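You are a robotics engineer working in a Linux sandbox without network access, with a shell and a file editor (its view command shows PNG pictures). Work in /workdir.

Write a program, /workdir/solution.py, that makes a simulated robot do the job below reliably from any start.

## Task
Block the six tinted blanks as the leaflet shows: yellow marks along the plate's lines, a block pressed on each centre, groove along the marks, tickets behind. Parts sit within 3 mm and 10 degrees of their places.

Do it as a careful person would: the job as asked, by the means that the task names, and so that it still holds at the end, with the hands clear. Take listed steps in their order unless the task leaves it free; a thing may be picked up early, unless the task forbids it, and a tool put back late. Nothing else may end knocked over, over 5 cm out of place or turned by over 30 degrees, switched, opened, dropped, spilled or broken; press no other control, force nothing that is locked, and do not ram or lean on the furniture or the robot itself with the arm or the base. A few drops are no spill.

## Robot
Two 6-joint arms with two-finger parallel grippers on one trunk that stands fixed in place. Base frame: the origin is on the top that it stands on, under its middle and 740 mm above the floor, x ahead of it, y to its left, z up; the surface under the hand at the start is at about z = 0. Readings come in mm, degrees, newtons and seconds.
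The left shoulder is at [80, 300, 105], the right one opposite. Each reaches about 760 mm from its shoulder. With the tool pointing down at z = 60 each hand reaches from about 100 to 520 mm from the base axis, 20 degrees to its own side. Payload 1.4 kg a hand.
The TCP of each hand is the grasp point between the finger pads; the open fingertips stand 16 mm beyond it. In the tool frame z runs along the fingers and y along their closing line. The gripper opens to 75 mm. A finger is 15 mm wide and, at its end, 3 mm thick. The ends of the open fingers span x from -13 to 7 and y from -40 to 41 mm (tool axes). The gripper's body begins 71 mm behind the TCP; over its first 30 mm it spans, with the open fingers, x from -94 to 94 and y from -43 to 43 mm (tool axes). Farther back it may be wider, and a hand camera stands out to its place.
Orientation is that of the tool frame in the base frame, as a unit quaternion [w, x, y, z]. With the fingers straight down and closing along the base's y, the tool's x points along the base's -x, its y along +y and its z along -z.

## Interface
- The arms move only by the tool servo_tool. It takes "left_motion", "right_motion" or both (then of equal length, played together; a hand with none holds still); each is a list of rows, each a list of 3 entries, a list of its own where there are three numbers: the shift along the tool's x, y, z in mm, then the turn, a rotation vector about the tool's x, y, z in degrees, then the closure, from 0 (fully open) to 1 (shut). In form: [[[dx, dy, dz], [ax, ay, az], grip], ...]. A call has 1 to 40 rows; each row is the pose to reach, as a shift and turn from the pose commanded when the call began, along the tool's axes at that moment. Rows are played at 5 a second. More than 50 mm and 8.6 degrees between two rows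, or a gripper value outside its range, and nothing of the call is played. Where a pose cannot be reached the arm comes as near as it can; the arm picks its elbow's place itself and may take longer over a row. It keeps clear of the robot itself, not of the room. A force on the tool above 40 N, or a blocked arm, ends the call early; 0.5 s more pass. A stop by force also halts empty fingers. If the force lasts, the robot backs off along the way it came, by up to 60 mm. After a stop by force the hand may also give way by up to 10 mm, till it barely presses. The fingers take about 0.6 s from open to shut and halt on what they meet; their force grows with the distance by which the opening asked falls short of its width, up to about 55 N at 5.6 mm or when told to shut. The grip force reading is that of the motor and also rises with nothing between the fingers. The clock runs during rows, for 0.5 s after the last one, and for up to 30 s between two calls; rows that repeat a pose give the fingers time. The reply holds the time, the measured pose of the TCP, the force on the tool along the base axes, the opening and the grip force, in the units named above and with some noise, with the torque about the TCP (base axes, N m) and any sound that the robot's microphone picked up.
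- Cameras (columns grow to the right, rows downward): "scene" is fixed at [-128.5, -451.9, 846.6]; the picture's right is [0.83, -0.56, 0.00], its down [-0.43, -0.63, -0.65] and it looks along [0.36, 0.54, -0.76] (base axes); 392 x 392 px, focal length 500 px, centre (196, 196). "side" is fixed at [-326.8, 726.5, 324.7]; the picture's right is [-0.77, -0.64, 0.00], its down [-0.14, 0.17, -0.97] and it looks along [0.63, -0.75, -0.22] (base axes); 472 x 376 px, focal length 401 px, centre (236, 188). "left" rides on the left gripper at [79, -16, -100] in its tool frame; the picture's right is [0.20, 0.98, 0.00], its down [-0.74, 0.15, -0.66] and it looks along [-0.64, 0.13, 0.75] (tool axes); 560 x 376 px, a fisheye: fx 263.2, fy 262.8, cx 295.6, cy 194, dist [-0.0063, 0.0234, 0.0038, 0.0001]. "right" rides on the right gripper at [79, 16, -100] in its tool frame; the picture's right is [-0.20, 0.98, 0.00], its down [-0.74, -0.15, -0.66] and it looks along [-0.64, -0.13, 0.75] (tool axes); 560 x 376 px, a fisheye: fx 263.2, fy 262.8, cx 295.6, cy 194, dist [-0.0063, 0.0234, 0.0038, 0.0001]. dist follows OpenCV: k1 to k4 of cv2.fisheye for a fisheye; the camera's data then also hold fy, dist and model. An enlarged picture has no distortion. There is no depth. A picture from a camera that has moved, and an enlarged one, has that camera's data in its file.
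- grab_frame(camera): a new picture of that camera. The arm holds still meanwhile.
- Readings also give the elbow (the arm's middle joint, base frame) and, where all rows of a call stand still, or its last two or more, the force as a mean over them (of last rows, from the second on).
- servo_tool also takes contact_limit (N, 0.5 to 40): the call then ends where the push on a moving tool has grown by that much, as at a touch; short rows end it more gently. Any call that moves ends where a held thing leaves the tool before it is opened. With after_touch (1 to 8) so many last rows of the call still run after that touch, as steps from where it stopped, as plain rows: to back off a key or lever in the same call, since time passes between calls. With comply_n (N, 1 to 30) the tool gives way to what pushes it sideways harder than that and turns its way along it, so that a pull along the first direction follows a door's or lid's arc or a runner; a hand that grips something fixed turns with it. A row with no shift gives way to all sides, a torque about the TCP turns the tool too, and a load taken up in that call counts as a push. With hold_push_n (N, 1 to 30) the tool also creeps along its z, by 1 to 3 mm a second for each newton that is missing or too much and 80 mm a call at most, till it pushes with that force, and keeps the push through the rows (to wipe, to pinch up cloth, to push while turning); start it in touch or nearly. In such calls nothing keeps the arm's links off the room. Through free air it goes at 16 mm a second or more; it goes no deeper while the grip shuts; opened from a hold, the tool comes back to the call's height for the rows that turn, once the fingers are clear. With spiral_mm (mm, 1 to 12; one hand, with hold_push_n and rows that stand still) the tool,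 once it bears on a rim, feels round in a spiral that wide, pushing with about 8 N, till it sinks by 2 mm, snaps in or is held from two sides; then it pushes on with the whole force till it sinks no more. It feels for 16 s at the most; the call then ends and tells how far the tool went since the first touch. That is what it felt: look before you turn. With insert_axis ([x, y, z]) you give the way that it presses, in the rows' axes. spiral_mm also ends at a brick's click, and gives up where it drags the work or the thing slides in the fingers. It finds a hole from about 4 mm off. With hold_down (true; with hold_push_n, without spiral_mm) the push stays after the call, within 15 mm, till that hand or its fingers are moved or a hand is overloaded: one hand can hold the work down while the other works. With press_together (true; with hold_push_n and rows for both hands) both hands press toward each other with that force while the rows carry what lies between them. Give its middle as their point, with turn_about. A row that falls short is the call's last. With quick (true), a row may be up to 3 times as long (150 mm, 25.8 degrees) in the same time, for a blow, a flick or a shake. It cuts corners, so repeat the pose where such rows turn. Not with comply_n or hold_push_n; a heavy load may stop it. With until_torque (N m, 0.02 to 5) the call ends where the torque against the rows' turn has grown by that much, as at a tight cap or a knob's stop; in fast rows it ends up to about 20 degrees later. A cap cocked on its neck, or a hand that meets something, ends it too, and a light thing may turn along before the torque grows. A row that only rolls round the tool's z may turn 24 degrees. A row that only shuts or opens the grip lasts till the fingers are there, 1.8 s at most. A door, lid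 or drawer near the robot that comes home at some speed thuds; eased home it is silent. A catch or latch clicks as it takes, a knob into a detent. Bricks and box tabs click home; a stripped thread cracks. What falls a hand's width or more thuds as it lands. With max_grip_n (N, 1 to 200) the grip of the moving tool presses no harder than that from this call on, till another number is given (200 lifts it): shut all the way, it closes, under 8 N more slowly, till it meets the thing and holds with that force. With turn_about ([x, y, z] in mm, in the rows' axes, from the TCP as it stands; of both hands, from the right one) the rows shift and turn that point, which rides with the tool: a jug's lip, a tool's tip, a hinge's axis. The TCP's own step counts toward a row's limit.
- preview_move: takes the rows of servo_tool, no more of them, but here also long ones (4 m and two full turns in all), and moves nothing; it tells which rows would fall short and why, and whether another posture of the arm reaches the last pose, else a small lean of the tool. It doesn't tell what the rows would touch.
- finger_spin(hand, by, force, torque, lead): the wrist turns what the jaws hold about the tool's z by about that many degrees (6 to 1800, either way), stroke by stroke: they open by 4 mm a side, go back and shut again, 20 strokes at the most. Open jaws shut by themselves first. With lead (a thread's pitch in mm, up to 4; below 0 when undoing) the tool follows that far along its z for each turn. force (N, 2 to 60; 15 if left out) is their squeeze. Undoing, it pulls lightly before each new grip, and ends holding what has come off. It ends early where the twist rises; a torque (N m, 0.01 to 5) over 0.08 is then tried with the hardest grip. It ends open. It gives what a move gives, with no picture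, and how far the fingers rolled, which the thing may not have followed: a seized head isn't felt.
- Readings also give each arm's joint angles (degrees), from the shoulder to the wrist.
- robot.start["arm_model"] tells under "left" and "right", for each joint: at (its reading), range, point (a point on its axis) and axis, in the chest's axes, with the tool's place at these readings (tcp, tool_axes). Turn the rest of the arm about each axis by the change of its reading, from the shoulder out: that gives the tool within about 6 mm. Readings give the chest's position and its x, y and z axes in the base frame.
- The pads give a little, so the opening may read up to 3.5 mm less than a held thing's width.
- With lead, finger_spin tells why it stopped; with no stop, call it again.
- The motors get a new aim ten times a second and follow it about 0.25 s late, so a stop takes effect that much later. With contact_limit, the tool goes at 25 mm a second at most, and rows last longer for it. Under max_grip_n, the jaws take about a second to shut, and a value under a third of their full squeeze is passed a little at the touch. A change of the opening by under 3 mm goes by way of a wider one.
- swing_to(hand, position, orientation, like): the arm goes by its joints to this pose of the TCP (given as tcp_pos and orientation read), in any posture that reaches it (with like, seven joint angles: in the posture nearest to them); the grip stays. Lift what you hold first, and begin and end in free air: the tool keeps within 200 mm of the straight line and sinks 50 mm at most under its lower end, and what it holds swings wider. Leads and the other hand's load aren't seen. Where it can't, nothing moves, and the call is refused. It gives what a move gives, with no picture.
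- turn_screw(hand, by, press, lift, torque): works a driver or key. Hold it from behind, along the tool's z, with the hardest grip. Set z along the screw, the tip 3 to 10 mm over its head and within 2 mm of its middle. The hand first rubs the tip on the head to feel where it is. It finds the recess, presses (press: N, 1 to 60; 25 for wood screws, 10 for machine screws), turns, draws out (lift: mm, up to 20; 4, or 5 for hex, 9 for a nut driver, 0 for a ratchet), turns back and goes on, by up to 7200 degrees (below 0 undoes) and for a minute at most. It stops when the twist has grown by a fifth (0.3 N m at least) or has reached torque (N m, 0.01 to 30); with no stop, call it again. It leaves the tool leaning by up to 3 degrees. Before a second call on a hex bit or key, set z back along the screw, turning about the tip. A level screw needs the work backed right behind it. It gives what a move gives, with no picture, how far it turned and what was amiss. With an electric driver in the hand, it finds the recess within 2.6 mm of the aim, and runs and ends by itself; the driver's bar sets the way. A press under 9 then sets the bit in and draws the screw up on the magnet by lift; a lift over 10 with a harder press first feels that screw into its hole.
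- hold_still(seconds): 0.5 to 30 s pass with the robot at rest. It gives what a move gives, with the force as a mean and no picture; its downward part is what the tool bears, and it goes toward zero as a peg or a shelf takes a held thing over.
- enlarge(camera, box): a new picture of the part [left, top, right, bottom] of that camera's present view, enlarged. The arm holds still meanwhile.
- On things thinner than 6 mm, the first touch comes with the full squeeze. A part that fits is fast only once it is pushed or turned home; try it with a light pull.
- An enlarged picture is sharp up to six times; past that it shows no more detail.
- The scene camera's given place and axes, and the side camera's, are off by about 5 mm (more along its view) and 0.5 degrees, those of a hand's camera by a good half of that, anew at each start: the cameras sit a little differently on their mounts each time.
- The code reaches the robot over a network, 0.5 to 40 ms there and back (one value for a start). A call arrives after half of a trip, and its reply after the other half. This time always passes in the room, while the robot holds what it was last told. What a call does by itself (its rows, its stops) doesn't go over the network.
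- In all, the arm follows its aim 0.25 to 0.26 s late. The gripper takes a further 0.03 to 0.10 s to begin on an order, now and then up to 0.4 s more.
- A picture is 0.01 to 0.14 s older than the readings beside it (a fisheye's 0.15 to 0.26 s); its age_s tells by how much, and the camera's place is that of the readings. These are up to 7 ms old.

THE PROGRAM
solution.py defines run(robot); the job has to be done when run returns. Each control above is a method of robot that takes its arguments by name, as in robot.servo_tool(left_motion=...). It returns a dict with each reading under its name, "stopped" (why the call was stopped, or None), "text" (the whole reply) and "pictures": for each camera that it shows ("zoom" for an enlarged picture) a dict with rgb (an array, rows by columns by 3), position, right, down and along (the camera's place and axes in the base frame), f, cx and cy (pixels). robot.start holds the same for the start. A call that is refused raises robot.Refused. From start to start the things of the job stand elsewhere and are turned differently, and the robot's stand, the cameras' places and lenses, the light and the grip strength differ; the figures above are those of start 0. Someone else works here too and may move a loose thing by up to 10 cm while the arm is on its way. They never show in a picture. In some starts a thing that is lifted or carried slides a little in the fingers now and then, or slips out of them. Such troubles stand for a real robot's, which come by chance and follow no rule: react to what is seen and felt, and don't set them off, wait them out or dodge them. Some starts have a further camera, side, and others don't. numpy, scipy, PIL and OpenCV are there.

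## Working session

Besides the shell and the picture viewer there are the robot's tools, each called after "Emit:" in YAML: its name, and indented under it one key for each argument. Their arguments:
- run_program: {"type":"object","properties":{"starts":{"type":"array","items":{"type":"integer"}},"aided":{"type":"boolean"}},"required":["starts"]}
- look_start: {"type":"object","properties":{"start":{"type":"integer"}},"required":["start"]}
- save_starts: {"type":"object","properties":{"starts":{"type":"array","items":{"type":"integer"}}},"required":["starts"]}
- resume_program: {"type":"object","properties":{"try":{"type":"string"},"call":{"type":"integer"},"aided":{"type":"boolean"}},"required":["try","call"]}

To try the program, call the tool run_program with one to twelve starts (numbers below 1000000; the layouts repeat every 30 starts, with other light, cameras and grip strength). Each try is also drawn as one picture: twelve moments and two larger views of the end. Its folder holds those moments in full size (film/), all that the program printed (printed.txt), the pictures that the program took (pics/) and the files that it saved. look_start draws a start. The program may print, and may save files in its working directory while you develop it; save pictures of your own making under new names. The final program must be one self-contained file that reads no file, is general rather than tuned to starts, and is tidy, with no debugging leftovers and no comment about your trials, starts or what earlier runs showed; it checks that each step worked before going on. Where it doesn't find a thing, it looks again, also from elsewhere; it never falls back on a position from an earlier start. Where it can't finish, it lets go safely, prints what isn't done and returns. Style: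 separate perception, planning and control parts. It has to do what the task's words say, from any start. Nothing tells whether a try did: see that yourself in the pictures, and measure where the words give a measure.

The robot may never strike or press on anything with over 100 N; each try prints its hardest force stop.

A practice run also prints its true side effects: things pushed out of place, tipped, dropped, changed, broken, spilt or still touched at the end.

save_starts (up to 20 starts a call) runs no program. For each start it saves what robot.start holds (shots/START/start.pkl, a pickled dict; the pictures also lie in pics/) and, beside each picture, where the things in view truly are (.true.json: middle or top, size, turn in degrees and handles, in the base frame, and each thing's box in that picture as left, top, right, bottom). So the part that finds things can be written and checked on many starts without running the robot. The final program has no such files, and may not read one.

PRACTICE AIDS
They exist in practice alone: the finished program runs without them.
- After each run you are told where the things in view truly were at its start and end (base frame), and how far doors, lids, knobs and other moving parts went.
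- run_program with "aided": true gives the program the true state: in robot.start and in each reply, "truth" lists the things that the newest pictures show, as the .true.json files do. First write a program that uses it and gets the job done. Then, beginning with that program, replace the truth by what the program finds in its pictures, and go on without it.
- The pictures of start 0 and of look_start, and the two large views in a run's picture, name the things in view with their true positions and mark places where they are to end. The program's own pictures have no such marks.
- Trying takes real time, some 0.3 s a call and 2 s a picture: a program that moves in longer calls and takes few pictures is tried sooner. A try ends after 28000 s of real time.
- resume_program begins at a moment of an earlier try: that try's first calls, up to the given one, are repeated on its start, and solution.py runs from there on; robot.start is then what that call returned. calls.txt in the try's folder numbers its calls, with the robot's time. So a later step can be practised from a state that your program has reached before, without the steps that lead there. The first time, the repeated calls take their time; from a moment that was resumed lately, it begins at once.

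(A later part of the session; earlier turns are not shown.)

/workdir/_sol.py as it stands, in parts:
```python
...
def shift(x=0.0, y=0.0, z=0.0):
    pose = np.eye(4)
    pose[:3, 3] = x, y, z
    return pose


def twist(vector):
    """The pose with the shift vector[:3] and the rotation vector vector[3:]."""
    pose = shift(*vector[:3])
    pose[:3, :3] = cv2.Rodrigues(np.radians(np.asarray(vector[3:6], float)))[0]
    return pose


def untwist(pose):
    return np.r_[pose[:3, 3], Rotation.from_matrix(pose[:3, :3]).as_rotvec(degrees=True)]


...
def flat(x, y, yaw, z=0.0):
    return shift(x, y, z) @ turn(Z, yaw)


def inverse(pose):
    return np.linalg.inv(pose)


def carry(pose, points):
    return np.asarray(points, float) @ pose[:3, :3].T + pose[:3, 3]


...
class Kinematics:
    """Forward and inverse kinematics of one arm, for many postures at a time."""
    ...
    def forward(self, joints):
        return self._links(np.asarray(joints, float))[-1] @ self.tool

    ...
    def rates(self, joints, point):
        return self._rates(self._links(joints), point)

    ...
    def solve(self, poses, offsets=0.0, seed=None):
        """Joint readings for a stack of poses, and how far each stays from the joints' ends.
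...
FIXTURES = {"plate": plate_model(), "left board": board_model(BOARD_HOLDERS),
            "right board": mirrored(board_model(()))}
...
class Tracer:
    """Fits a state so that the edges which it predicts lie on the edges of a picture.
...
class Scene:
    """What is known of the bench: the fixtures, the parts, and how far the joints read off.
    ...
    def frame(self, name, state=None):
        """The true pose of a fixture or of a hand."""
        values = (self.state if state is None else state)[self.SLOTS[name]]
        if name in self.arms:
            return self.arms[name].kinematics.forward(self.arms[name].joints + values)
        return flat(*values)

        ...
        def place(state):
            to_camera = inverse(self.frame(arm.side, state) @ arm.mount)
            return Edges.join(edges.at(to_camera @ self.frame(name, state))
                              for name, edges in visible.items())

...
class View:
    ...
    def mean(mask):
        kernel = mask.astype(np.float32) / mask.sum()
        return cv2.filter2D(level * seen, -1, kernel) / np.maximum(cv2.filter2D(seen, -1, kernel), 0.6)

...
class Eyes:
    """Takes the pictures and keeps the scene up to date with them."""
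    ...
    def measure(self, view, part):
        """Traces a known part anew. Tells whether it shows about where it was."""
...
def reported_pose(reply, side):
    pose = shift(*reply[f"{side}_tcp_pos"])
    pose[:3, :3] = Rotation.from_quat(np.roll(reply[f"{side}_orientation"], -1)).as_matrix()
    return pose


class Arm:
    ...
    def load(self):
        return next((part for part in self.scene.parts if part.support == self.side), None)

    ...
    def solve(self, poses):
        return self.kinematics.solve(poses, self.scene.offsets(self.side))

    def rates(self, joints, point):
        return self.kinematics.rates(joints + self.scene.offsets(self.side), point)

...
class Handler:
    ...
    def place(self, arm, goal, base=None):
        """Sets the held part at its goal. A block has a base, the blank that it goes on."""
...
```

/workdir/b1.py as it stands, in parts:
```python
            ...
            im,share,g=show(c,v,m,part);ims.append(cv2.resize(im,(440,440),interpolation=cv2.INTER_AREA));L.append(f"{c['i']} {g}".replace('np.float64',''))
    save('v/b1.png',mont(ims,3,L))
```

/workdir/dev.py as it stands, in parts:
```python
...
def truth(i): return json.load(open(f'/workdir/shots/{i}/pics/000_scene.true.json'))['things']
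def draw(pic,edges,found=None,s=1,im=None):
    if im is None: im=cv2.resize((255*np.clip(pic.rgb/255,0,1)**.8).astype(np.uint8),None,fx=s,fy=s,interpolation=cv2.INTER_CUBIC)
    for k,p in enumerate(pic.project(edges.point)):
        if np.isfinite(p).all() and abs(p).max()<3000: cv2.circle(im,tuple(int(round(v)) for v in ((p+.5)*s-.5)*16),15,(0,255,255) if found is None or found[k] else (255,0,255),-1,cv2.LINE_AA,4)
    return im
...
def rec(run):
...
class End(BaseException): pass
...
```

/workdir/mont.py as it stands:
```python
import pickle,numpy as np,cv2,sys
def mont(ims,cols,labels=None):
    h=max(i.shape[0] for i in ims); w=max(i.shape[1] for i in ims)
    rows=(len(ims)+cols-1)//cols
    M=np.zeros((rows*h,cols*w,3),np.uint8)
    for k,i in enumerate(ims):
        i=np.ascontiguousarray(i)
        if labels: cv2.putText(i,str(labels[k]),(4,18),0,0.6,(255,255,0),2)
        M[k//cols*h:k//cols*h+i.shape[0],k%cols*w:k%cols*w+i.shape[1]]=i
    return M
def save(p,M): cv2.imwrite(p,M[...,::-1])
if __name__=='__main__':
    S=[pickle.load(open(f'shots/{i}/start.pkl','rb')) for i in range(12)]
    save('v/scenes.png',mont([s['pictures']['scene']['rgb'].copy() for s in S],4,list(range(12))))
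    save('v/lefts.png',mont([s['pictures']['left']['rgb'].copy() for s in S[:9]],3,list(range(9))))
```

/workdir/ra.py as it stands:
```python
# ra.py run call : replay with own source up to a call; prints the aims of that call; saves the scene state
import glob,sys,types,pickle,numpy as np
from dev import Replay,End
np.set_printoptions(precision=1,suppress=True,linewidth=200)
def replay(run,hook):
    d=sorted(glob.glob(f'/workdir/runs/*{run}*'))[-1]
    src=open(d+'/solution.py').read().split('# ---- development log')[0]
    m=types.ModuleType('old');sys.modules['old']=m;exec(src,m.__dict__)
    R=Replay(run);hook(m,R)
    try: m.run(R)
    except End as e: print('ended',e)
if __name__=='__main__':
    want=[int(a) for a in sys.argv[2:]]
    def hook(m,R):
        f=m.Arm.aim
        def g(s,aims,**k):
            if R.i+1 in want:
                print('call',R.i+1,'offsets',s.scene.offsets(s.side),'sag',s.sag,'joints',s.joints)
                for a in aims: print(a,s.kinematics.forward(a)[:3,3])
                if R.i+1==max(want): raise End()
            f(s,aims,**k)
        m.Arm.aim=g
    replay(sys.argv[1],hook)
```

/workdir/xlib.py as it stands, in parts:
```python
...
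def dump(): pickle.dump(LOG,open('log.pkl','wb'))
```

```bash
cd /workdir && cat > ac.py <<'EOF'
# ac.py run : replay; captures every align (joints, camera pose, fixtures) -> al.pkl
from ra import *
import os
def hook(m,R):
    last={}
    p=m.Tracer.polish
    def P(s,st): last['fit']=p(s,st);return last['fit']
    m.Tracer.polish=P
    f=m.Scene.align
    def g(s,arm,pic,*a,**k):
        before=(s.state.copy(),s.covariance.copy());r=f(s,arm,pic,*a,**k)
        out.append(dict(i=R.i,ok=r,share=last['fit'].share,side=arm.side,joints=arm.joints.copy(),aimed=arm.aimed.copy(),mount=arm.mount,before=before,state=s.state.copy(),hand=s.frame(arm.side),fixtures=list(s.fixtures),opening=arm.opening,load=arm.load and arm.load.kind,
           parts=[(q.kind,q.colour,q.support,q.local) for q in s.parts],arms={n:(x.joints.copy(),x.opening) for n,x in s.arms.items()},wanted=a[0] if a else None))
        return r
    m.Scene.align=g
for run in sys.argv[1:]:
    out=[];replay(run,hook)
    d=sorted(glob.glob(f'/workdir/runs/*{run}*'))[-1]
    pickle.dump(out,open(d+'/al.pkl','wb'));print(run,len(out),flush=True)
EOF
export OMP_NUM_THREADS=1 OPENBLAS_NUM_THREADS=1
(timeout 560 python3 ac.py 024_start107 024_start104 > /tmp/a1.txt 2>&1 &) ; timeout 560 python3 ac.py 024_start98 024_start91 > /tmp/a2.txt 2>&1; sleep 5; cat /tmp/a1.txt /tmp/a2.txt; sed -n 1,40p ba4.py
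```

```text
Trying again for the block on the back grey blank: the grey blank is not where it was
Trying again for the block on the back brown blank: the blue block is not where it was
Trying again for the block on the back brown blank: the blue block is not where it was
024_start107 160
Trying again for the front green blank: the right camera cannot make out the plate or a board
Trying again for the front grey blank: the grey blank is not where it was
Not done: the back green blank
Not done: the block on the back green blank
024_start98 135
Trying again for the grey ticket: the grey ticket is not where it was
024_start91 128
from dev import *
import _sol as S_
V=pickle.load(open('views.pkl','rb'))
D=dict(bx0=-124.7,bx1=144.4,by0=-31.5,by1=100,bz=7.7,lx0=-120,lx1=10,ly0=56.3,ly1=99,lz=9.3,rx0=-124.7,rx1=144.4,ry0=-31.5,ry1=100,mx0=-120,mx1=10,my0=56.3,my1=99,
 px0=-85,px1=114.7,py=125,BLANK_RADIUS=27.5,BLANK_RIM=5.5,BLANK_TOP=8.6,DOT_RADIUS=2.3,DOT_X=20,fa=12.5,fb=9.5,FLANGE_TOP=3,HUB_RADIUS=7.5,BLOCK_TOP=13.6,PAD=.5,TICKET_HALF=30,TICKET_HEIGHT=50,TICKET_THICKNESS=1.2,SLOT_TOP=23,PLATE_SEAT_TOP=22,SEAT_RADIUS=18.6,SLOT_X=100,sz=20,kz=9.3)
K=list(D)
def fixedcount(cls,a,b,spacing,inward,sign,**looks):
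    a,b=np.array(a,float),np.array(b,float);key=len(CNT['cur']);n=CNT['base'][key] if CNT['base'] else max(1,round(np.linalg.norm(b-a)/spacing));CNT['cur'].append(n)
    sh=(np.arange(n)[:,None]+.5)/n;return cls.sample(a+sh*(b-a),b-a,inward,sign,**looks)
CNT=dict(cur=[],base=None);Edges.line=classmethod(fixedcount)
def models(d):
    CNT['cur']=[]
    for k in d:
        if k.isupper(): setattr(S_,k,d[k])
    S_.FLANGE=(d['fa'],d['fb']);S_.PLATE_OUTLINE=(d['px0'],d['px1']),(-d['py'],d['py'])
    M={'plate':S_.plate_model().edges,'blank':S_.blank_model().edges.at(shift(z=d['sz']-20)),'red':S_.block_model(RED).edges.at(shift(z=d['kz']-9.3)),'blue':S_.block_model(BLUE).edges.at(shift(z=d['kz']-9.3)),'ticket':S_.ticket_model().edges}
    for n,b,l,f in(('left board','b','l',np.eye(4)),('right board','r','m',np.diag([1,-1,1,1.]))):
        M[n]=Edges.join([Edges.rectangle((d[b+'x0'],d[b+'x1']),(d[b+'y0'],d[b+'y1']),d['bz'],4,EITHER),Edges.rectangle((d[l+'x0'],d[l+'x1']),(d[l+'y0'],d[l+'y1']),d['lz'],4,HIGHER,channel=YELLOW)]).at(f)
    CNT['base']=CNT['cur'];return M
SOL={**{n:m.solids for n,m in FIXTURES.items()},'blank':BLANK.solids,'red':BLOCKS['red'].solids,'blue':BLOCKS['red'].solids,'ticket':TICKET.solids}
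# objects: [run, model key, parent, pose, sigma]
O=[]
for run in (13,26):
    F=[v for v in V if v[0]==run][-1][4];base=len(O)
    for n in F: O.append([run,n,None,F[n],np.array([3,3,0,0,0,1.])*(n!='plate')])
    for bi,n,yaws in((1,'left board',(-55,65,-30)),(2,'right board',(-10,-70,40))):
        for x,y in zip(BOARD_SEATS,yaws): O.append([run,'blank',base+bi,flat(x,0,y,20),np.array([.05,.05,0,0,0,1])])
        got=[]
        for r,name,v,zs,FF in V:
            if r==run and name==n:
                for c,p in spot_parts(v,'block',FF[n][:2,3],150):
                    l=inverse(FF[n])@p
                    if all(distance(l,g)>10 for g in got): got.append(l);O.append([run,c,base+bi,flat(*l[:2,3],yaw_of(l),9.3),np.array([2,2,0,0,0,8])])
    for x in BOARD_HOLDERS: O.append([run,'ticket',base+1,flat(x,65,-90,8),np.array([1,1,0,3,0,.3])])
X_=[np.zeros(6) for o in O];Cc=[np.zeros(6) for v in V]
def world(i,X): 
    o=O[i];p=o[3]@twist(X[i]);return p if o[2] is None else world(o[2],X)@p
nK=len(K);N=nK+6*len(O)+6*len(V);d=dict(D)
for reach in (2.5,1.5,1,1):
    M=models(d);dM=[models({**d,k:d[k]+.02}) for k in K];H=np.zeros((N,N));g=np.zeros(N);stat={}
```

```bash
cd /workdir && sleep 45; cat /tmp/a1.txt | tail -2; cat > am.py <<'EOF'
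# am.py run... : which constant error model explains the hand poses that the pictures gave?
from dev import *
from scipy.optimize import least_squares
for run in sys.argv[1:]:
    d=sorted(glob.glob(f'runs/*{run}*'))[-1];A=pickle.load(open(d+'/al.pkl','rb'));S=pickle.load(open(d+'/rec.pkl','rb'))[0]
    for side in ('left','right'):
        K=Kinematics(S,side)
        B=[a for a in A if a['side']==side and a['share']>.72 and len(a['fixtures'])==3]
        if len(B)<25: continue
        names=['plate','left board','right board']
        J=np.array([a['joints'] for a in B]);near=[];rel=[]
        for a in B:
            F=[flat(*a['state'][3*k:3*k+3]) for k in range(3)]
            k=int(np.argmin([np.linalg.norm(carry(f,FIXTURES[n].middle)[:2]-a['hand'][:2,3]) for f,n in zip(F,names)]));near.append(k);rel.append(inverse(F[k])@a['hand'])
        rel=np.array(rel);x0=B[-1]['state'][:9]
        tau=np.array([K.rates(j,K.forward(j)[:3,3]-60*K.forward(j)[:3,2])[:,2] for j in J])/300
        def res(p,use):
            off=p[9:15]+(tau*p[21:27] if 'g' in use else 0)+((J-J.mean(0))*p[33:39]/100 if 's' in use else 0);T=K.forward(J+off)
            if 't' in use: T=T@twist(p[15:21])
            if 'b' in use: T=twist(p[27:33])@T
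            F=np.array([flat(*p[3*k:3*k+3]) for k in range(3)])[near]
            E=np.array([untwist(inverse(t)@f@r) for t,f,r in zip(T,F,rel)]);res.E=E
            return np.r_[(E*[1,1,1,3,3,3]).ravel(),p[9:]/3,(p[:9]-x0)/30]
        for use in ('','t','g','s','tg','tgb','tgbs'):
            r=least_squares(res,np.r_[x0,np.zeros(30)],args=(use,),loss='soft_l1',f_scale=3,max_nfev=12);res(r.x,use)
            print(run,side,len(B),f'{use:4s}','rms',np.sqrt((res.E**2).mean(0)).round(1),'off',r.x[9:15].round(1),*(['tool',r.x[15:21].round(1)] if 't' in use else []),*(['g',r.x[21:27].round(1)] if 'g' in use else []),*(['s',r.x[33:39].round(1)] if 's' in use else []),flush=True)
EOF
timeout 500 python3 am.py 024_start107 024_start98
```

```text
Not done: the block on the front green blank
024_start104 139
024_start107 left 132      rms [2.  2.1 1.8 0.5 0.6 0.2] off [ 0.3  0.2  0.3  1.9  0.  -3.2]
024_start107 left 132 t    rms [2.1 2.3 1.9 0.4 0.5 0.2] off [ 0.3 -0.   0.2  2.   0.3 -2. ] tool [-0.5  1.3  1.4  0.   0.5  1. ]
024_start107 left 132 g    rms [2.  2.1 1.6 0.5 0.5 0.2] off [ 0.3 -0.2  2.2  2.1  0.2 -3.2] g [ 0.  -0.4  2.5 -2.4  2.5  2.6]
024_start107 left 132 s    rms [2.  2.  1.7 0.5 0.6 0.2] off [ 0.3  0.   0.5  1.9  0.  -3.2] s [-0.1  0.9  0.2  0.3 -1.2  0.2]
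024_start107 left 132 tg   rms [2.1 2.3 1.6 0.4 0.5 0.2] off [ 0.8 -0.8  1.8  2.3  0.4 -2.1] tool [-0.8  1.5  2.3  0.1  0.5  0.9] g [ 0.  -0.7  2.2 -2.5  1.3  0.4]
024_start107 left 132 tgb  rms [1.8 1.9 0.7 0.2 0.1 0.2] off [-0.5  0.5  0.4  2.3  0.5 -1.9] tool [-0.7  1.2  2.8  0.1  0.1  1. ] g [ 0.  -0.4  0.3 -0.8 -0.5  2.3]
024_start107 left 132 tgbs rms [1.8 1.9 0.7 0.2 0.1 0.2] off [-0.5 -0.2  0.7  2.6  0.5 -1.9] tool [-0.5  1.2  2.9  0.1  0.2  1. ] g [ 0.  -1.   0.8 -1.6 -1.1 -0.6] s [ 0.1 -0.7 -0.  -0.5  0.7  0.2]
024_start98 left 86      rms [0.9 0.7 0.8 0.4 0.3 0.2] off [ 1.6  0.3 -1.  -5.  -2.4 -0.7]
024_start98 left 86 t    rms [0.8 0.6 0.9 0.4 0.3 0.2] off [ 1.8  0.3 -0.5 -5.5 -2.3 -0.3] tool [-0.5  0.1 -2.   0.   0.   0.2]
024_start98 left 86 g    rms [0.8 0.6 0.7 0.4 0.3 0.2] off [ 1.8 -0.5 -0.3 -5.  -2.4 -0.7] g [-0.  -0.5  0.5 -0.6 -0.5 -0. ]
024_start98 left 86 s    rms [0.9 0.6 0.7 0.3 0.3 0.2] off [ 1.8 -0.2 -0.4 -5.2 -2.4 -0.7] s [-0.   0.7 -0.3 -1.3  0.3 -0. ]
024_start98 left 86 tg   rms [1.  0.7 0.7 0.4 0.3 0.2] off [ 1.8 -0.3 -0.7 -4.8 -2.4 -0.3] tool [-0.2 -0.1  0.7  0.1  0.   0.4] g [-0.  -0.4  0.3 -0.6 -0.  -0. ]
024_start98 left 86 tgb  rms [0.6 0.5 0.5 0.3 0.2 0.2] off [ 0.8 -0.4  0.8 -5.8 -2.5 -0.3] tool [-0.5  0.3 -0.8  0.1  0.2  0.1] g [-0.  -0.6  0.5 -1.1 -1.7 -1.8]
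024_start98 left 86 tgbs rms [0.6 0.5 0.5 0.3 0.2 0.2] off [ 0.8 -0.4  1.1 -6.  -2.5 -0.3] tool [-0.4  0.2 -1.7  0.1  0.3  0.1] g [-0.  -0.6  0.7 -1.4 -2.  -1.7] s [-0.3 -0.4 -0.3  0.   0.8  0. ]
```

```bash
cd /workdir && python3 - <<'EOF'
from dev import *
np.set_printoptions(precision=1)
for run,lo,hi in (('024_start107',330,560),):
    d=sorted(glob.glob(f'runs/*{run}*'))[-1];A=pickle.load(open(d+'/al.pkl','rb'));S=pickle.load(open(d+'/rec.pkl','rb'))[0]
    K=Kinematics(S,'left')
    for a in A:
        if lo<a['i']<hi:
            b=a['before'][0];p=K.forward(a['joints']+b[9:15])
            if np.abs(a['hand']-p).max()>2 or a['share']<.6: print(a['i'],round(a['share'],2),'J',a['joints'].round(0),'lag',a['aimed']-a['joints'],'off',a['state'][9:15],'jump',(a['hand']-p)[:3,3],'fix',a['state'][[0,1,2,6,7,8]])
EOF
```

```text
332 0.75 J [-73.  31.  80.  67.  91.  21.] lag [ 0.   1.1 -0.1 -0.2 -0.3  0. ] off [ 0.9  1.   0.3  2.  -0.9 -3. ] jump [ 1.5 -2.6 -3.2] fix [347.5 382.8  -0.8 294.1 195.2   3.4]
343 0.91 J [-27.   2. 111.  64.  91.  66.] lag [-0.1  0.4  0.7 -0.4  0.4 -0.3] off [ 0.5  0.4 -0.2  2.2 -0.5 -3. ] jump [-0.   2.8  4.8] fix [347.6 382.7  -0.8 294.2 195.2   3.4]
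363 0.69 J [-67.  36.  72.  69.  90.  23.] lag [-0.3  0.7  1.  -0.8 -0.4 -0.5] off [ 0.9  1.1  0.   2.  -0.9 -3. ] jump [ 2.2 -2.5 -3.2] fix [347.6 382.7  -0.8 294.2 195.2   3.4]
382 0.89 J [-11.  -5. 118.  64.  91.  81.] lag [-0.4  0.8  0.2 -0.5  0.5 -0.2] off [ 0.6  0.5 -0.3  2.1 -0.  -2.8] jump [0.6 4.1 2.7] fix [347.7 382.6  -0.8 294.4 195.1   3.4]
401 0.88 J [ 57.   2. 118.  58.  90. -25.] lag [ 0.2  0.3  0.8 -0.5  0.4 -0.5] off [-1.5  2.1 -1.4  1.7  1.2 -5.1] jump [16.2  3.  -1.6] fix [347.4 382.8  -0.8 293.9 195.3   3.4]
417 0.5 J [ -18.   14.   97.   66.   89. -107.] lag [-0.4  1.   0.4 -0.8 -0.6 -0.6] off [-2.9  2.1 -2.5  2.3  0.6 -6.7] jump [0.8 6.6 6.3] fix [347.9 382.6  -0.8 294.4 195.1   3.3]
420 0.84 J [ 62.   1. 120.  58.  89. -22.] lag [ 0.   0.2  0.7 -0.3  0.5  0.1] off [-1.8  2.5 -1.7  2.1  1.3 -5.5] jump [-4.5  1.8 -4.2] fix [348.2 382.5  -0.8 294.7 195.    3.3]
438 0.84 J [-24.  25.  68.  85.  89.   7.] lag [ 1.1 -0.2  0.6  0.1 -0.4  0.7] off [ 0.8  0.7 -0.7  2.3 -0.3 -3.2] jump [  2.4 -21.5   8.2] fix [347.8 382.7  -0.9 294.1 195.3   3.3]
447 0.85 J [ 49.   7. 113.  57.  90. -23.] lag [ 0.3  0.4  0.6 -0.2  0.6 -0.5] off [-1.   2.1 -1.8  1.7  1.1 -4.6] jump [14.6  4.4 -2.4] fix [347.5 382.9  -0.9 293.7 195.4   3.3]
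458 0.49 J [-19.  17.  94.  67.  89. -92.] lag [ 0.1  0.2  1.1 -0.8 -0.6 -0.4] off [-0.8  2.3 -1.8  1.8  1.3 -4.7] jump [0. 0. 0.] fix [347.5 382.9  -0.9 293.7 195.4   3.3]
459 0.76 J [-19.  17.  94.  67.  89. -92.] lag [ 0.1  0.2  1.1 -0.8 -0.6 -0.4] off [ 1.4  0.4 -0.2  2.3  0.2 -2.5] jump [ -2.9 -18.8   3.3] fix [347.3 383.   -0.9 293.5 195.6   3.3]
481 0.67 J [ 34.  11. 108.  58.  89.  39.] lag [ 0.3  0.1  0.8 -0.2  0.6  0.2] off [ 0.7  0.4 -0.1  1.9  1.  -3. ] jump [ 3.6  4.3 -1. ] fix [347.2 383.   -0.9 293.4 195.5   3.3]
497 0.79 J [-1. 21. 90. 67. 89.  2.] lag [ 0.1  0.4  0.4 -0.2 -0.4 -0.3] off [ 1.1  0.3 -0.4  2.2  0.4 -2.7] jump [-0.6 -3.1  2.4] fix [347.1 383.   -0.9 293.3 195.6   3.3]
511 0.81 J [ 44.  12. 107.  59.  89. -42.] lag [ 0.4  0.7  0.1 -0.1  0.7 -0.2] off [-0.3  2.1 -1.9  2.   1.4 -3.7] jump [11.5  2.2 -1.3] fix [347.1 383.2  -0.9 293.2 195.7   3.3]
520 0.86 J [ 61.  -2. 123.  58.  89. -39.] lag [ 0.4  0.2  1.  -0.6  0.2 -0.2] off [-1.   2.3 -1.1  1.7  1.9 -4.6] jump [ 2.5  6.5 -2.9] fix [347.  383.1  -0.9 293.1 195.7   3.2]
529 0.81 J [ 46.   1. 119.  58.  89. -31.] lag [-0.2  0.6  0.6 -0.3 -0.1 -0.6] off [-0.8  2.2 -1.5  1.5  1.2 -4.5] jump [ 1.1 -4.   1.5] fix [347.  382.9  -1.  292.9 195.5   3.2]
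541 0.81 J [-18.  19.  91.  68.  89.  45.] lag [-0.2  0.6  1.  -0.7 -0.5  0.2] off [ 0.9  0.3 -0.4  2.3 -0.1 -3. ] jump [ -3.6 -17.    7.3] fix [346.9 382.9  -1.  292.5 195.5   3.1]
```

```bash
cd /workdir && cat > am.py <<'EOF'
# am.py run... : which constant error model explains the hand poses that the pictures gave?
from dev import *
from scipy.optimize import least_squares
np.set_printoptions(precision=1)
def boards(n):
    T=truth(n%30);B=np.array([t['centre'][:2] for t in T if t['name']=='tinted blank']);B=B[np.argsort(-B[:,1])];out=[]
    for g in (B[:3],B[3:]):
        g=g[np.argsort(g[:,0])];v=g[-1]-g[0];out+=[*g.mean(0),np.degrees(np.arctan2(v[1],v[0]))]
    return np.array(out)
for run in sys.argv[1:]:
    d=sorted(glob.glob(f'runs/*{run}*'))[-1];A=pickle.load(open(d+'/al.pkl','rb'));S=pickle.load(open(d+'/rec.pkl','rb'))[0]
    tr=boards(int(run.split('start')[1]));print(run,'truth',tr,'est',A[-1]['state'][:9], S['chest position'],np.array(S['chest axes'])[2].round(3))
    for side in ('left','right'):
        K=Kinematics(S,side)
        B=[a for a in A if a['side']==side and a['share']>.72 and len(a['fixtures'])==3]
        if len(B)<15: continue
        names=['plate','left board','right board']
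        J=np.array([a['joints'] for a in B]);near=[];rel=[]
        for a in B:
            F=[flat(*a['state'][3*k:3*k+3]) for k in range(3)]
            k=int(np.argmin([np.linalg.norm(carry(f,FIXTURES[n].middle)[:2]-a['hand'][:2,3]) for f,n in zip(F,names)]));near.append(k);rel.append(inverse(F[k])@a['hand'])
        rel=np.array(rel);x0=B[-1]['state'][:9]
        tau=np.array([K.rates(j,K.forward(j)[:3,3]-60*K.forward(j)[:3,2])[:,2] for j in J])/300
        def res(p,use):
            off=p[9:15]+(tau*p[21:27] if 'g' in use else 0);T=K.forward(J+off)
            if 't' in use: T=T@twist(p[15:21])
            if 'b' in use: T=shift(*K.base)@twist(p[27:33]*[1,1,1,1,1,0])@shift(*-K.base)@T
            if 'r' in use: T=shift(*K.base)@twist(p[27:33]*[0,0,0,1,1,0])@shift(*-K.base)@T
            F=np.array([flat(*p[3*k:3*k+3]) for k in range(3)])[near]
            E=np.array([untwist(inverse(t)@f@r) for t,f,r in zip(T,F,rel)]);res.E=E
            return np.r_[(E*[1,1,1,3,3,3]).ravel(),p[9:]/3,(p[:3]-x0[:3])/30,(p[3:9]-tr)*('T' in use and 3 or .01)]
        for use in ('','r','T','rT','bT','btT','btgT'):
            r=least_squares(res,np.r_[x0,np.zeros(24)],args=(use,),loss='soft_l1',f_scale=3,max_nfev=12);res(r.x,use)
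            print(' ',side,len(B),f'{use:4s}','rms',np.sqrt((res.E**2).mean(0)),'off',r.x[9:15],*(['fix',r.x[3:9]-tr] if 'T' not in use else []),*(['tool',r.x[15:21]] if 't' in use else []),*(['base',r.x[27:32]] if 'b' in use or 'r' in use else []),flush=True)
EOF
timeout 550 python3 am.py 024_start107 024_start98 024_start104 024_start91
```

```text
024_start107 truth [241.  569.7   0.3 290.  196.    4. ] est [346.9 383.2  -0.9 237.8 570.3  -0.5 293.  195.8   3.3] [-0.1, 0.1, 105.0] [0. 0. 1.]
  left 132      rms [2.  2.1 1.8 0.5 0.6 0.2] off [ 0.2  0.2  0.3  1.9  0.  -3.2] fix [-8.   3.1 -0.6 -9.4  0.5 -0.5]
  left 132 r    rms [2.2 2.2 0.7 0.1 0.1 0.2] off [ 0.3  1.3  0.3  1.8  0.4 -3.1] fix [ -8.8   3.   -0.5 -10.5   1.7  -0.5] base [-0.   0.   0.  -0.1 -1.3]
  left 132 T    rms [1.9 2.1 1.8 0.5 0.5 0.2] off [ 0.9  0.2  0.3  1.9  0.  -3.1]
  left 132 rT   rms [1.8 2.  0.7 0.1 0.1 0.2] off [ 1.   1.4  0.3  1.8  0.4 -3. ] base [ 0.   0.   0.  -0.1 -1.3]
  left 132 bT   rms [1.9 2.  0.7 0.1 0.1 0.2] off [ 0.1  1.2  0.2  2.1  0.4 -3.1] base [10.5 -2.8 -1.2 -0.1 -1.3]
  left 132 btT  rms [1.8 2.  0.8 0.1 0.1 0.2] off [ 0.3  1.2  0.2  2.1  0.5 -2. ] tool [-0.5  1.5  0.8  0.  -0.   0.9] base [ 7.1 -2.2 -0.4 -0.1 -1.3]
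  left 132 btgT rms [1.8 1.9 0.7 0.2 0.1 0.2] off [ 0.3  0.7  0.2  2.1  0.5 -2. ] tool [-0.6  1.4  1.1  0.1  0.   0.9] base [ 7.3 -2.2 -0.5 -0.1 -1.3]
024_start98 truth [ 341.   284.3    3.7  350.  -124.     1.3] est [ 367.    68.1   -3.   364.3  268.6    0.6  353.  -140.7   -1.9] [-0.1, 0.0, 105.1] [0. 0. 1.]
  left 86      rms [0.9 0.7 0.8 0.4 0.3 0.2] off [ 1.3  0.3 -1.  -5.  -2.4 -0.7] fix [ 23.9 -11.1  -2.4   5.9 -14.6  -2.3]
  left 86 r    rms [0.8 0.6 0.6 0.3 0.2 0.2] off [ 1.2  0.7 -0.8 -5.1 -2.7 -0.7] fix [ 23.  -11.5  -2.4   5.7 -14.1  -2.3] base [ 0.  -0.   0.   0.1 -0.6]
  left 86 T    rms [1.2 0.7 0.8 0.4 0.3 0.2] off [ 1.5  0.1 -0.7 -5.  -2.3 -0.6]
  left 86 rT   rms [1.  0.7 0.6 0.3 0.2 0.2] off [ 1.5  0.5 -0.6 -5.1 -2.6 -0.6] base [-0.  -0.   0.   0.1 -0.6]
  left 86 bT   rms [0.9 0.6 0.7 0.3 0.2 0.2] off [ 1.6  0.6 -0.9 -4.9 -2.7 -0.7] base [ 0.1 -0.5 -0.7  0.2 -0.6]
  left 86 btT  rms [0.8 0.6 0.6 0.3 0.2 0.2] off [ 1.7  0.6 -0.9 -4.9 -2.6 -0.3] tool [-0.5  0.   0.4  0.1  0.   0.3] base [ 0.2 -0.5 -0.6  0.1 -0.7]
  left 86 btgT rms [0.8 0.6 0.5 0.3 0.2 0.2] off [ 1.7  0.1 -0.7 -4.8 -2.6 -0.3] tool [-0.4 -0.   0.7  0.1  0.1  0.3] base [ 0.3 -0.5 -0.8  0.  -0.6]
024_start104 truth [201.7 563.    2.7 261.  184.3   9.8] est [236.5 390.4   1.6 179.7 567.3   4.1 250.  189.9  11.3] [0.0, -0.0, 104.9] [0. 0. 1.]
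  left 130      rms [0.9 0.6 1.1 0.4 0.6 0.2] off [-0.1  0.5  0.3  3.1 -0.5 -2. ] fix [-15.4   2.9  -0.5 -16.5  -0.8  -0.4]
  left 130 r    rms [0.8 0.6 0.5 0.2 0.2 0.2] off [-0.1  1.1  0.5  3.1 -0.1 -1.8] fix [-16.3   2.2  -0.4 -17.    0.6  -0.3] base [ 0.   0.   0.  -0.1 -1. ]
  left 130 T    rms [0.9 0.7 1.1 0.4 0.6 0.2] off [ 0.3  0.5  0.3  3.1 -0.5 -1.9]
  left 130 rT   rms [0.8 0.6 0.6 0.2 0.3 0.2] off [-0.4  1.2  0.4  3.1 -0.1 -1.8] base [ 0.   0.  -0.  -0.1 -1. ]
  left 130 bT   rms [0.8 0.6 0.5 0.2 0.2 0.2] off [-0.5  1.   0.2  3.5 -0.1 -1.9] base [13.6 -2.5 -1.9 -0.1 -1. ]
  left 130 btT  rms [0.6 0.5 0.6 0.2 0.2 0.2] off [-0.4  0.8  0.3  3.5 -0.  -1.1] tool [-0.9  0.6 -0.5  0.1 -0.   0.6] base [15.  -2.5 -2.2 -0.1 -1. ]
  left 130 btgT rms [0.6 0.5 0.5 0.2 0.2 0.1] off [-0.7  0.6  0.1  3.4 -0.1 -1.2] tool [0.1 0.6 0.8 0.1 0.3 0.7] base [ 5.6 -3.3 -0.8 -0.1 -1. ]
024_start91 truth [ 316.   214.3   -3.   334.  -163.7   -2.4] est [ 299.7   34.6   -0.5  313.6  214.3   -3.5  328.8 -164.7   -2.7] [0.0, -0.1, 105.1] [0. 0. 1.]
  left 81      rms [0.9 0.8 1.1 0.3 0.3 0.2] off [ 0.1  0.3  0.   0.3  0.5 -0.4] fix [-2.4  1.9  0.   0.   0.   0. ]
  left 81 r    rms [0.8 0.7 0.6 0.2 0.2 0.2] off [ 0.   0.5  0.3  0.2 -0.1 -0.5] fix [-4.   0.9  0.   0.   0.   0. ] base [ 0.   0.   0.   0.3 -0.8]
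  left 81 T    rms [0.9 0.9 1.1 0.3 0.3 0.2] off [ 0.4  0.5 -0.3  0.4  0.5 -0.3]
  left 81 rT   rms [0.8 0.8 0.7 0.2 0.2 0.2] off [ 0.1  0.7  0.   0.3 -0.  -0.4] base [-0.   0.   0.   0.3 -0.8]
  left 81 bT   rms [0.8 0.7 0.6 0.2 0.2 0.2] off [ 0.   0.5  0.5  0.  -0.1 -0.4] base [ 3.9 -0.9  1.   0.3 -0.8]
  left 81 btT  rms [0.6 0.7 0.6 0.1 0.1 0.2] off [ 0.   0.7  0.5 -0.2 -0.1 -0.4] tool [-0.7  0.3  0.2  0.1  0.2  0.1] base [ 3.2 -0.6  1.1  0.2 -0.9]
  left 81 btgT rms [0.6 0.6 0.6 0.1 0.1 0.1] off [-0.   0.3  0.6 -0.1 -0.1 -0.4] tool [-0.1  0.3  1.9  0.1  0.4  0.1] base [ 3.4 -0.6  2.6  0.2 -0.9]
  right 40      rms [1.  0.7 1.2 0.3 0.2 0.1] off [-0.2  0.8 -0.5  1.3 -0.9 -2.8] fix [ 0.   0.   0.  -3.3 -0.2 -0.2]
  right 40 r    rms [1.  0.6 0.4 0.1 0.2 0.1] off [-0.3  0.6  0.3  1.1 -1.7 -2.9] fix [ 0.   0.   0.  -6.7  0.  -0.2] base [ 0.   0.   0.  -0.3 -0.8]
  right 40 T    rms [1.  0.9 1.2 0.3 0.2 0.1] off [-0.4  1.2 -1.   1.4 -0.9 -2.9]
  right 40 rT   rms [1.  0.8 0.9 0.2 0.2 0.1] off [-0.7  1.3 -0.7  1.3 -1.4 -3. ] base [-0.   0.   0.  -0.2 -0.6]
  right 40 bT   rms [0.8 0.7 0.4 0.1 0.2 0.1] off [-0.3  0.6 -0.4  1.8 -1.7 -3. ] base [ 6.1 -0.4 -3.2 -0.3 -0.8]
  right 40 btT  rms [0.7 0.5 0.4 0.1 0.1 0.1] off [-0.6  0.3 -0.1  1.7 -1.8 -2.1] tool [-1.1 -1.1 -0.3 -0.   0.1 -1.2] base [ 5.9  0.4 -3.3 -0.4 -0.8]
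  right 40 btgT rms [0.6 0.5 0.4 0.1 0.1 0.1] off [-0.5 -0.6  0.6  1.4 -1.6 -2. ] tool [-0.2 -0.9  0.2 -0.   0.5 -1.2] base [ 6.8  0.9 -2.1 -0.3 -0.7]
```

```bash
cd /workdir && cat > am2.py <<'EOF'
from dev import *
from scipy.optimize import least_squares
np.set_printoptions(precision=1)
def boards(n):
    T=truth(n%30);B=np.array([t['centre'][:2] for t in T if t['name']=='tinted blank']);B=B[np.argsort(-B[:,1])];out=[]
    for g in (B[:3],B[3:]):
        g=g[np.argsort(g[:,0])];v=g[-1]-g[0];out+=[*g.mean(0),np.degrees(np.arctan2(v[1],v[0]))]
    return np.array(out)
for run in sys.argv[1:]:
    d=sorted(glob.glob(f'runs/*{run}*'))[-1];A=pickle.load(open(d+'/al.pkl','rb'));S=pickle.load(open(d+'/rec.pkl','rb'))[0]
    tr=boards(int(run.split('start')[1]))
    for side in ('left','right'):
        K=Kinematics(S,side);q0=K.solve(reported_pose(S,side))[0][0]
        B=[a for a in A if a['side']==side and a['share']>.72 and len(a['fixtures'])==3]
        if len(B)<15: continue
        names=['plate','left board','right board']
        J=np.array([a['joints'] for a in B]);near=[];rel=[]
        for a in B:
            F=[flat(*a['state'][3*k:3*k+3]) for k in range(3)]
            k=int(np.argmin([np.linalg.norm(carry(f,FIXTURES[n].middle)[:2]-a['hand'][:2,3]) for f,n in zip(F,names)]));near.append(k);rel.append(inverse(F[k])@a['hand'])
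        rel=np.array(rel);x0=B[-1]['state'][:3]
        def true(p,J): return shift(*K.base)@twist(np.r_[p[9:14],0])@shift(*-K.base)@K.forward(J+p[3:9])
        def res(p):
            T=true(p,J);F=np.array([flat(*p[:3]),flat(*tr[:3]),flat(*tr[3:])])[near]
            E=np.array([untwist(inverse(t)@f@r) for t,f,r in zip(T,F,rel)]);res.E=E
            return np.r_[(E*[1,1,1,3,3,3]).ravel(),p[3:9]/3,p[9:12]/20,p[12:]/2,(p[:3]-x0)/30]
        r=least_squares(res,np.r_[x0,np.zeros(11)],loss='soft_l1',f_scale=3,max_nfev=25);res(r.x)
        err=np.array([(true(r.x,j)-K.forward(j))[:3,3] for j in J])
        print(run,side,len(B),'rms',np.sqrt((res.E**2).mean(0)),'off',r.x[3:9],'base',r.x[9:],'| at start',(true(r.x,q0)-K.forward(q0))[:3,3],'mean',err.mean(0),'sd',err.std(0),flush=True)
EOF
python3 am2.py 024_start107 024_start98 024_start104 024_start91
export OMP_NUM_THREADS=1 OPENBLAS_NUM_THREADS=1
(timeout 1500 python3 ac.py 024_start97 024_start99 024_start100 > /tmp/a1.txt 2>&1 &) ; (timeout 1500 python3 ac.py 024_start101 024_start105 024_start106 > /tmp/a2.txt 2>&1 &)
```

```text
024_start107 left 132 rms [2.  2.  0.7 0.1 0.1 0.2] off [ 0.   1.2  0.3  2.   0.4 -2.9] base [ 9.4 -3.2 -0.6 -0.1 -1.3] | at start [-0.8  0.2  1. ] mean [-0.2 -4.4 -1.9] sd [3.4 6.  1.6]
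024_start98 left 86 rms [0.9 0.6 0.7 0.3 0.2 0.2] off [-1.2  0.6 -0.3 -5.4 -2.7 -0.7] base [-23.2  -0.4   1.5   0.1  -0.7] | at start [ 0.6 -0.8  0.1] mean [-2.6 -9.5  0.8] sd [3.3 7.6 3.3]
024_start104 left 130 rms [0.8 0.6 0.5 0.2 0.2 0.2] off [-0.3  0.9  0.4  3.4 -0.1 -1.8] base [17.2 -1.8 -1.4 -0.1 -1. ] | at start [0.8 1.3 1.5] mean [ 3.8 -5.9 -2.3] sd [4.  9.7 1.8]
024_start91 left 81 rms [0.8 0.7 0.6 0.2 0.2 0.2] off [ 0.   0.5  0.6 -0.  -0.1 -0.4] base [ 4.1 -0.9  1.1  0.3 -0.8] | at start [ 1.4 -1.2  0.7] mean [ 1.6  0.1 -1.3] sd [0.4 1.  1.3]
024_start91 right 40 rms [0.8 0.7 0.4 0.1 0.2 0.1] off [-0.1  0.5 -0.4  1.9 -1.7 -3. ] base [ 6.9 -1.3 -3.5 -0.3 -0.9] | at start [-0.1  1.   1.6] mean [ 1.1 -2.5 -2.9] sd [1.2 1.9 2. ]
```

```bash
cd /workdir && grep -v -E "nudge|poise" runs/024_start104/log.txt | awk '/PICK #2[0-9][0-9]/{p=1} p' | head -24 | cut -c1-150; cat > b5.py <<'EOF'
# b5.py run call... : replay with own source; draws the last trace of the measure() ending at those calls
from ra import *
from dev import draw,mont,save
import cv2
want=[int(a) for a in sys.argv[2:]];ims=[];L=[]
def hook(m,R):
    last={}
    p=m.Tracer.polish
    def P(s,st): last['fit']=p(s,st);last['t']=s;return last['fit']
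    m.Tracer.polish=P
    f=m.Eyes.measure
    def g(s,v,part):
        r=f(s,v,part)
        if R.i in want:
            F=last['fit'];e=last['t'].place(F.state)
            ims.append(cv2.resize(draw(v.picture,e,F.found),(600,600),interpolation=cv2.INTER_AREA));L.append(f"{R.i} {[(int((e.channel==ch).sum()),round(float(F.found[e.channel==ch].mean()),2)) for ch in np.unique(e.channel)]}")
        if R.i>=max(want): raise End()
        return r
    m.Eyes.measure=g
replay(sys.argv[1],hook)
save('v/b1.png',mont(ims,2,L))
EOF
python3 b5.py 024_start104 243 247 259
```

```text
PICK #207 grey blank left lean 0 cost 0.8 [334 207 20] sag [-0.0 -0.2 -0.1 0.2 -0.0 -0.0] fr [0.2 0.6 0.6 0.6 0.4 0.2]
   #210 al 0.88 blank 0.89 hand[2.4 2.2 27.3 0.0 -0.8 -0.1]
   #214 al 0.88 blank 0.76 hand[1.6 0.2 1.0 0.0 0.0 0.1]
   #218 al 0.85 blank 0.94 w53.9 held[0.3 -0.0 7.7]
   #221 al 0.77 blank 0.82 miss[-5.1 -0.3 30.7 -0.4 0.9 -0.1] F[0 0 1]
   #224 al 0.75 blank 0.88 miss[0.2 -1.7 13.9 -1.3 -1.0 -0.1] F[4 5 1]
   #229 al 0.76 blank 0.89 miss[3.0 -1.6 13.2 -0.9 -1.8 -0.2] F[-1 -1 -1]
   #233 al 0.75 blank 0.91 miss[2.4 -1.5 13.4 -1.0 -1.8 -0.1] F[-1 -1 0]
   #236 al 0.78 blank 0.82 miss[-0.0 1.3 0.3 2.4 0.2 -0.1] F[-2 -1 2]
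   #240 al 0.81 blank 0.90 AT[0.3 1.3 -0.1]
PICK #240 green blank left lean 10 cost 2.9 [250 190 20] sag [-0.1 -0.2 -0.0 0.1 -0.1 -0.1] fr [0.2 0.6 0.6 0.6 0.4 0.2]
   #243 al 0.86 blank 0.75 hand[2.7 3.7 26.2 -0.5 -1.2 0.1]
   #247 al 0.87 blank 0.47 d[0.1 0.1 0.0 -0.1 0.0 0.0] hand[0.5 0.7 1.2 -0.0 -0.1 0.1]
!! setback #247 the green blank is not where it was
STOCK #249 ['blank'] [250 190]
  id #252 blank [249 190 20] green -0.40 0.96
  id #253 ticket [339 313 10] NO 0.26
PICK #253 green blank left lean 10 cost 2.9 [250 190 20] sag [0.0 -0.0 -0.0 0.0 -0.0 -0.2] fr [0.2 0.6 0.5 0.6 0.4 0.2]
   #256 al 0.85 blank 0.72 hand[0.5 0.1 25.0 -0.0 -0.1 0.7]
   #259 al 0.86 blank 0.43 d[0.1 -0.0 -0.0 0.0 -0.0 0.0] hand[0.8 -0.1 0.3 -0.1 -0.1 0.5]
!! setback #259 the green blank is not where it was
STOCK #261 ['blank'] [250 190]
  id #264 blank [249 190 20] green -0.41 0.95
  id #265 ticket [339 313 10] NO 0.26
Trying again for the front green blank: the green blank is not where it was
ended 
```

View /workdir/v/b1.png

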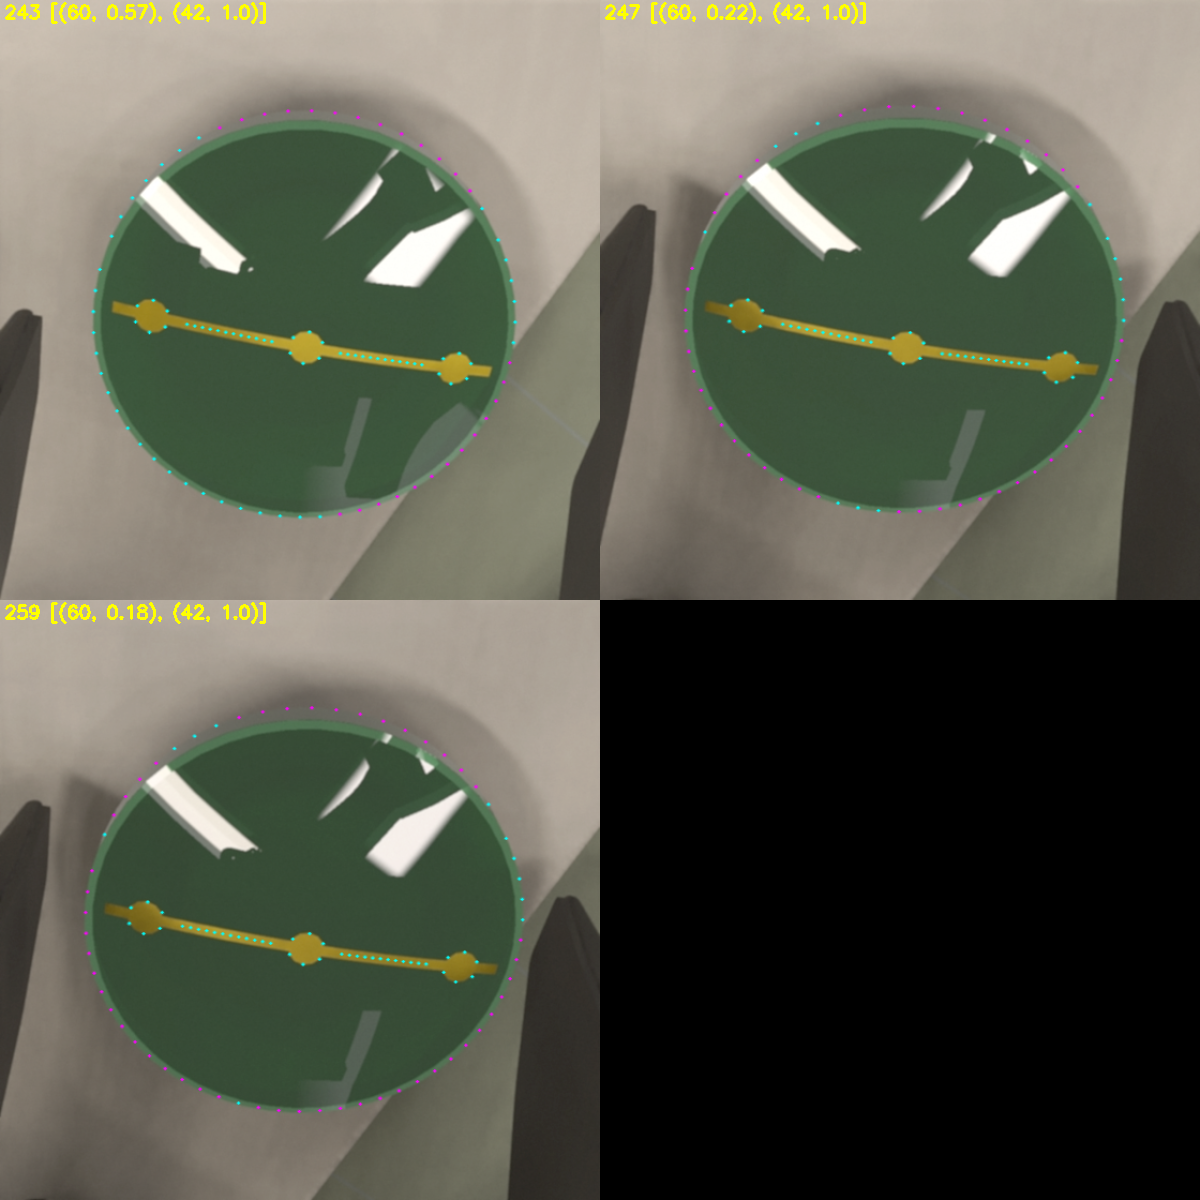

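```bash
cd /workdir && cat /tmp/a1.txt /tmp/a2.txt | grep 024; python3 - <<'EOF'
import glob,re,collections
D=collections.defaultdict(list);M=collections.defaultdict(list)
for d in sorted(glob.glob('runs/024*')):
    for l in open(d+'/log.txt'):
        m=re.match(r'  id #(\d+) (\w+) \[.*\] (\S+).* ([\d.]+)$',l.rstrip())
        if m: D[m[2],m[3]=='NO'].append((float(m[4]),d[14:],m[1]))
        m=re.search(r'#(\d+) al ([\d.]+) (blank|block|ticket) ([\d.]+)',l)
        if m: M[m[3]].append((float(m[4]),d[14:],m[1]));M['al'].append((float(m[2]),d[14:],m[1]))
for k,v in sorted(D.items()): print(k,len(v),sorted(v,reverse=k[1])[:9])
for k,v in M.items(): print(k,len(v),sorted(set(v))[:16])
EOF
```

```text
024_start97 132
024_start101 128
('blank', False) 69 [(0.72, '98', '61'), (0.75, '98', '48'), (0.92, '106', '9'), (0.95, '100', '31'), (0.95, '104', '264'), (0.95, '104', '276'), (0.95, '104', '300'), (0.95, '91', '27'), (0.95, '97', '10')]
('blank', True) 59 [(0.5, '99', '452'), (0.5, '98', '499'), (0.31, '99', '451'), (0.19, '99', '13'), (0.19, '91', '11'), (0.17, '97', '12'), (0.16, '100', '14'), (0.15, '100', '13'), (0.14, '98', '11')]
('block', False) 67 [(0.53, '106', '31'), (0.8, '107', '50'), (0.83, '104', '33'), (0.83, '99', '39'), (0.84, '105', '35'), (0.84, '106', '33'), (0.84, '98', '38'), (0.85, '100', '36'), (0.86, '107', '33')]
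('block', True) 169 [(0.46, '107', '441'), (0.42, '99', '21'), (0.42, '100', '53'), (0.41, '105', '16'), (0.4, '98', '36'), (0.39, '98', '16'), (0.39, '97', '36'), (0.39, '107', '48'), (0.39, '107', '442')]
('ticket', False) 34 [(0.93, '91', '387'), (0.94, '91', '19'), (0.95, '106', '17'), (0.95, '107', '18'), (0.95, '99', '458'), (0.96, '104', '21'), (0.98, '101', '23'), (0.98, '104', '20'), (0.98, '107', '17')]
('ticket', True) 30 [(0.59, '107', '69'), (0.55, '106', '376'), (0.52, '91', '388'), (0.52, '107', '70'), (0.51, '104', '81'), (0.51, '104', '73'), (0.51, '100', '88'), (0.5, '104', '72'), (0.48, '106', '378')]
blank 553 [(0.0, '98', '56'), (0.19, '107', '418'), (0.43, '104', '259'), (0.47, '104', '247'), (0.47, '104', '283'), (0.48, '104', '271'), (0.48, '104', '295'), (0.63, '98', '189'), (0.67, '101', '105'), (0.67, '98', '183'), (0.68, '104', '178'), (0.68, '107', '86'), (0.68, '98', '179'), (0.7, '100', '157'), (0.7, '100', '194'), (0.71, '104', '174')]
al 1377 [(0.5, '107', '418'), (0.53, '98', '440'), (0.54, '98', '466'), (0.55, '98', '462'), (0.55, '98', '472'), (0.55, '99', '179'), (0.56, '98', '452'), (0.56, '98', '469'), (0.57, '98', '335'), (0.57, '99', '182'), (0.58, '98', '476'), (0.59, '98', '189'), (0.6, '98', '437'), (0.61, '99', '203'), (0.62, '97', '206'), (0.63, '98', '345')]
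block 486 [(0.0, '107', '512'), (0.0, '107', '521'), (0.68, '100', '437'), (0.7, '101', '294'), (0.71, '100', '427'), (0.71, '100', '430'), (0.72, '101', '297'), (0.73, '101', '300'), (0.73, '105', '304'), (0.73, '106', '265'), (0.73, '106', '268'), (0.73, '107', '538'), (0.73, '107', '542'), (0.73, '107', '545'), (0.73, '107', '561'), (0.74, '100', '440')]
ticket 338 [(0.64, '106', '436'), (0.65, '101', '444'), (0.65, '99', '576'), (0.66, '104', '552'), (0.67, '99', '505'), (0.68, '101', '498'), (0.68, '104', '480'), (0.68, '107', '687'), (0.7, '97', '558'), (0.73, '101', '435'), (0.73, '106', '384'), (0.74, '106', '344'), (0.76, '106', '481'), (0.76, '91', '524'), (0.77, '100', '462'), (0.77, '99', '471')]
```

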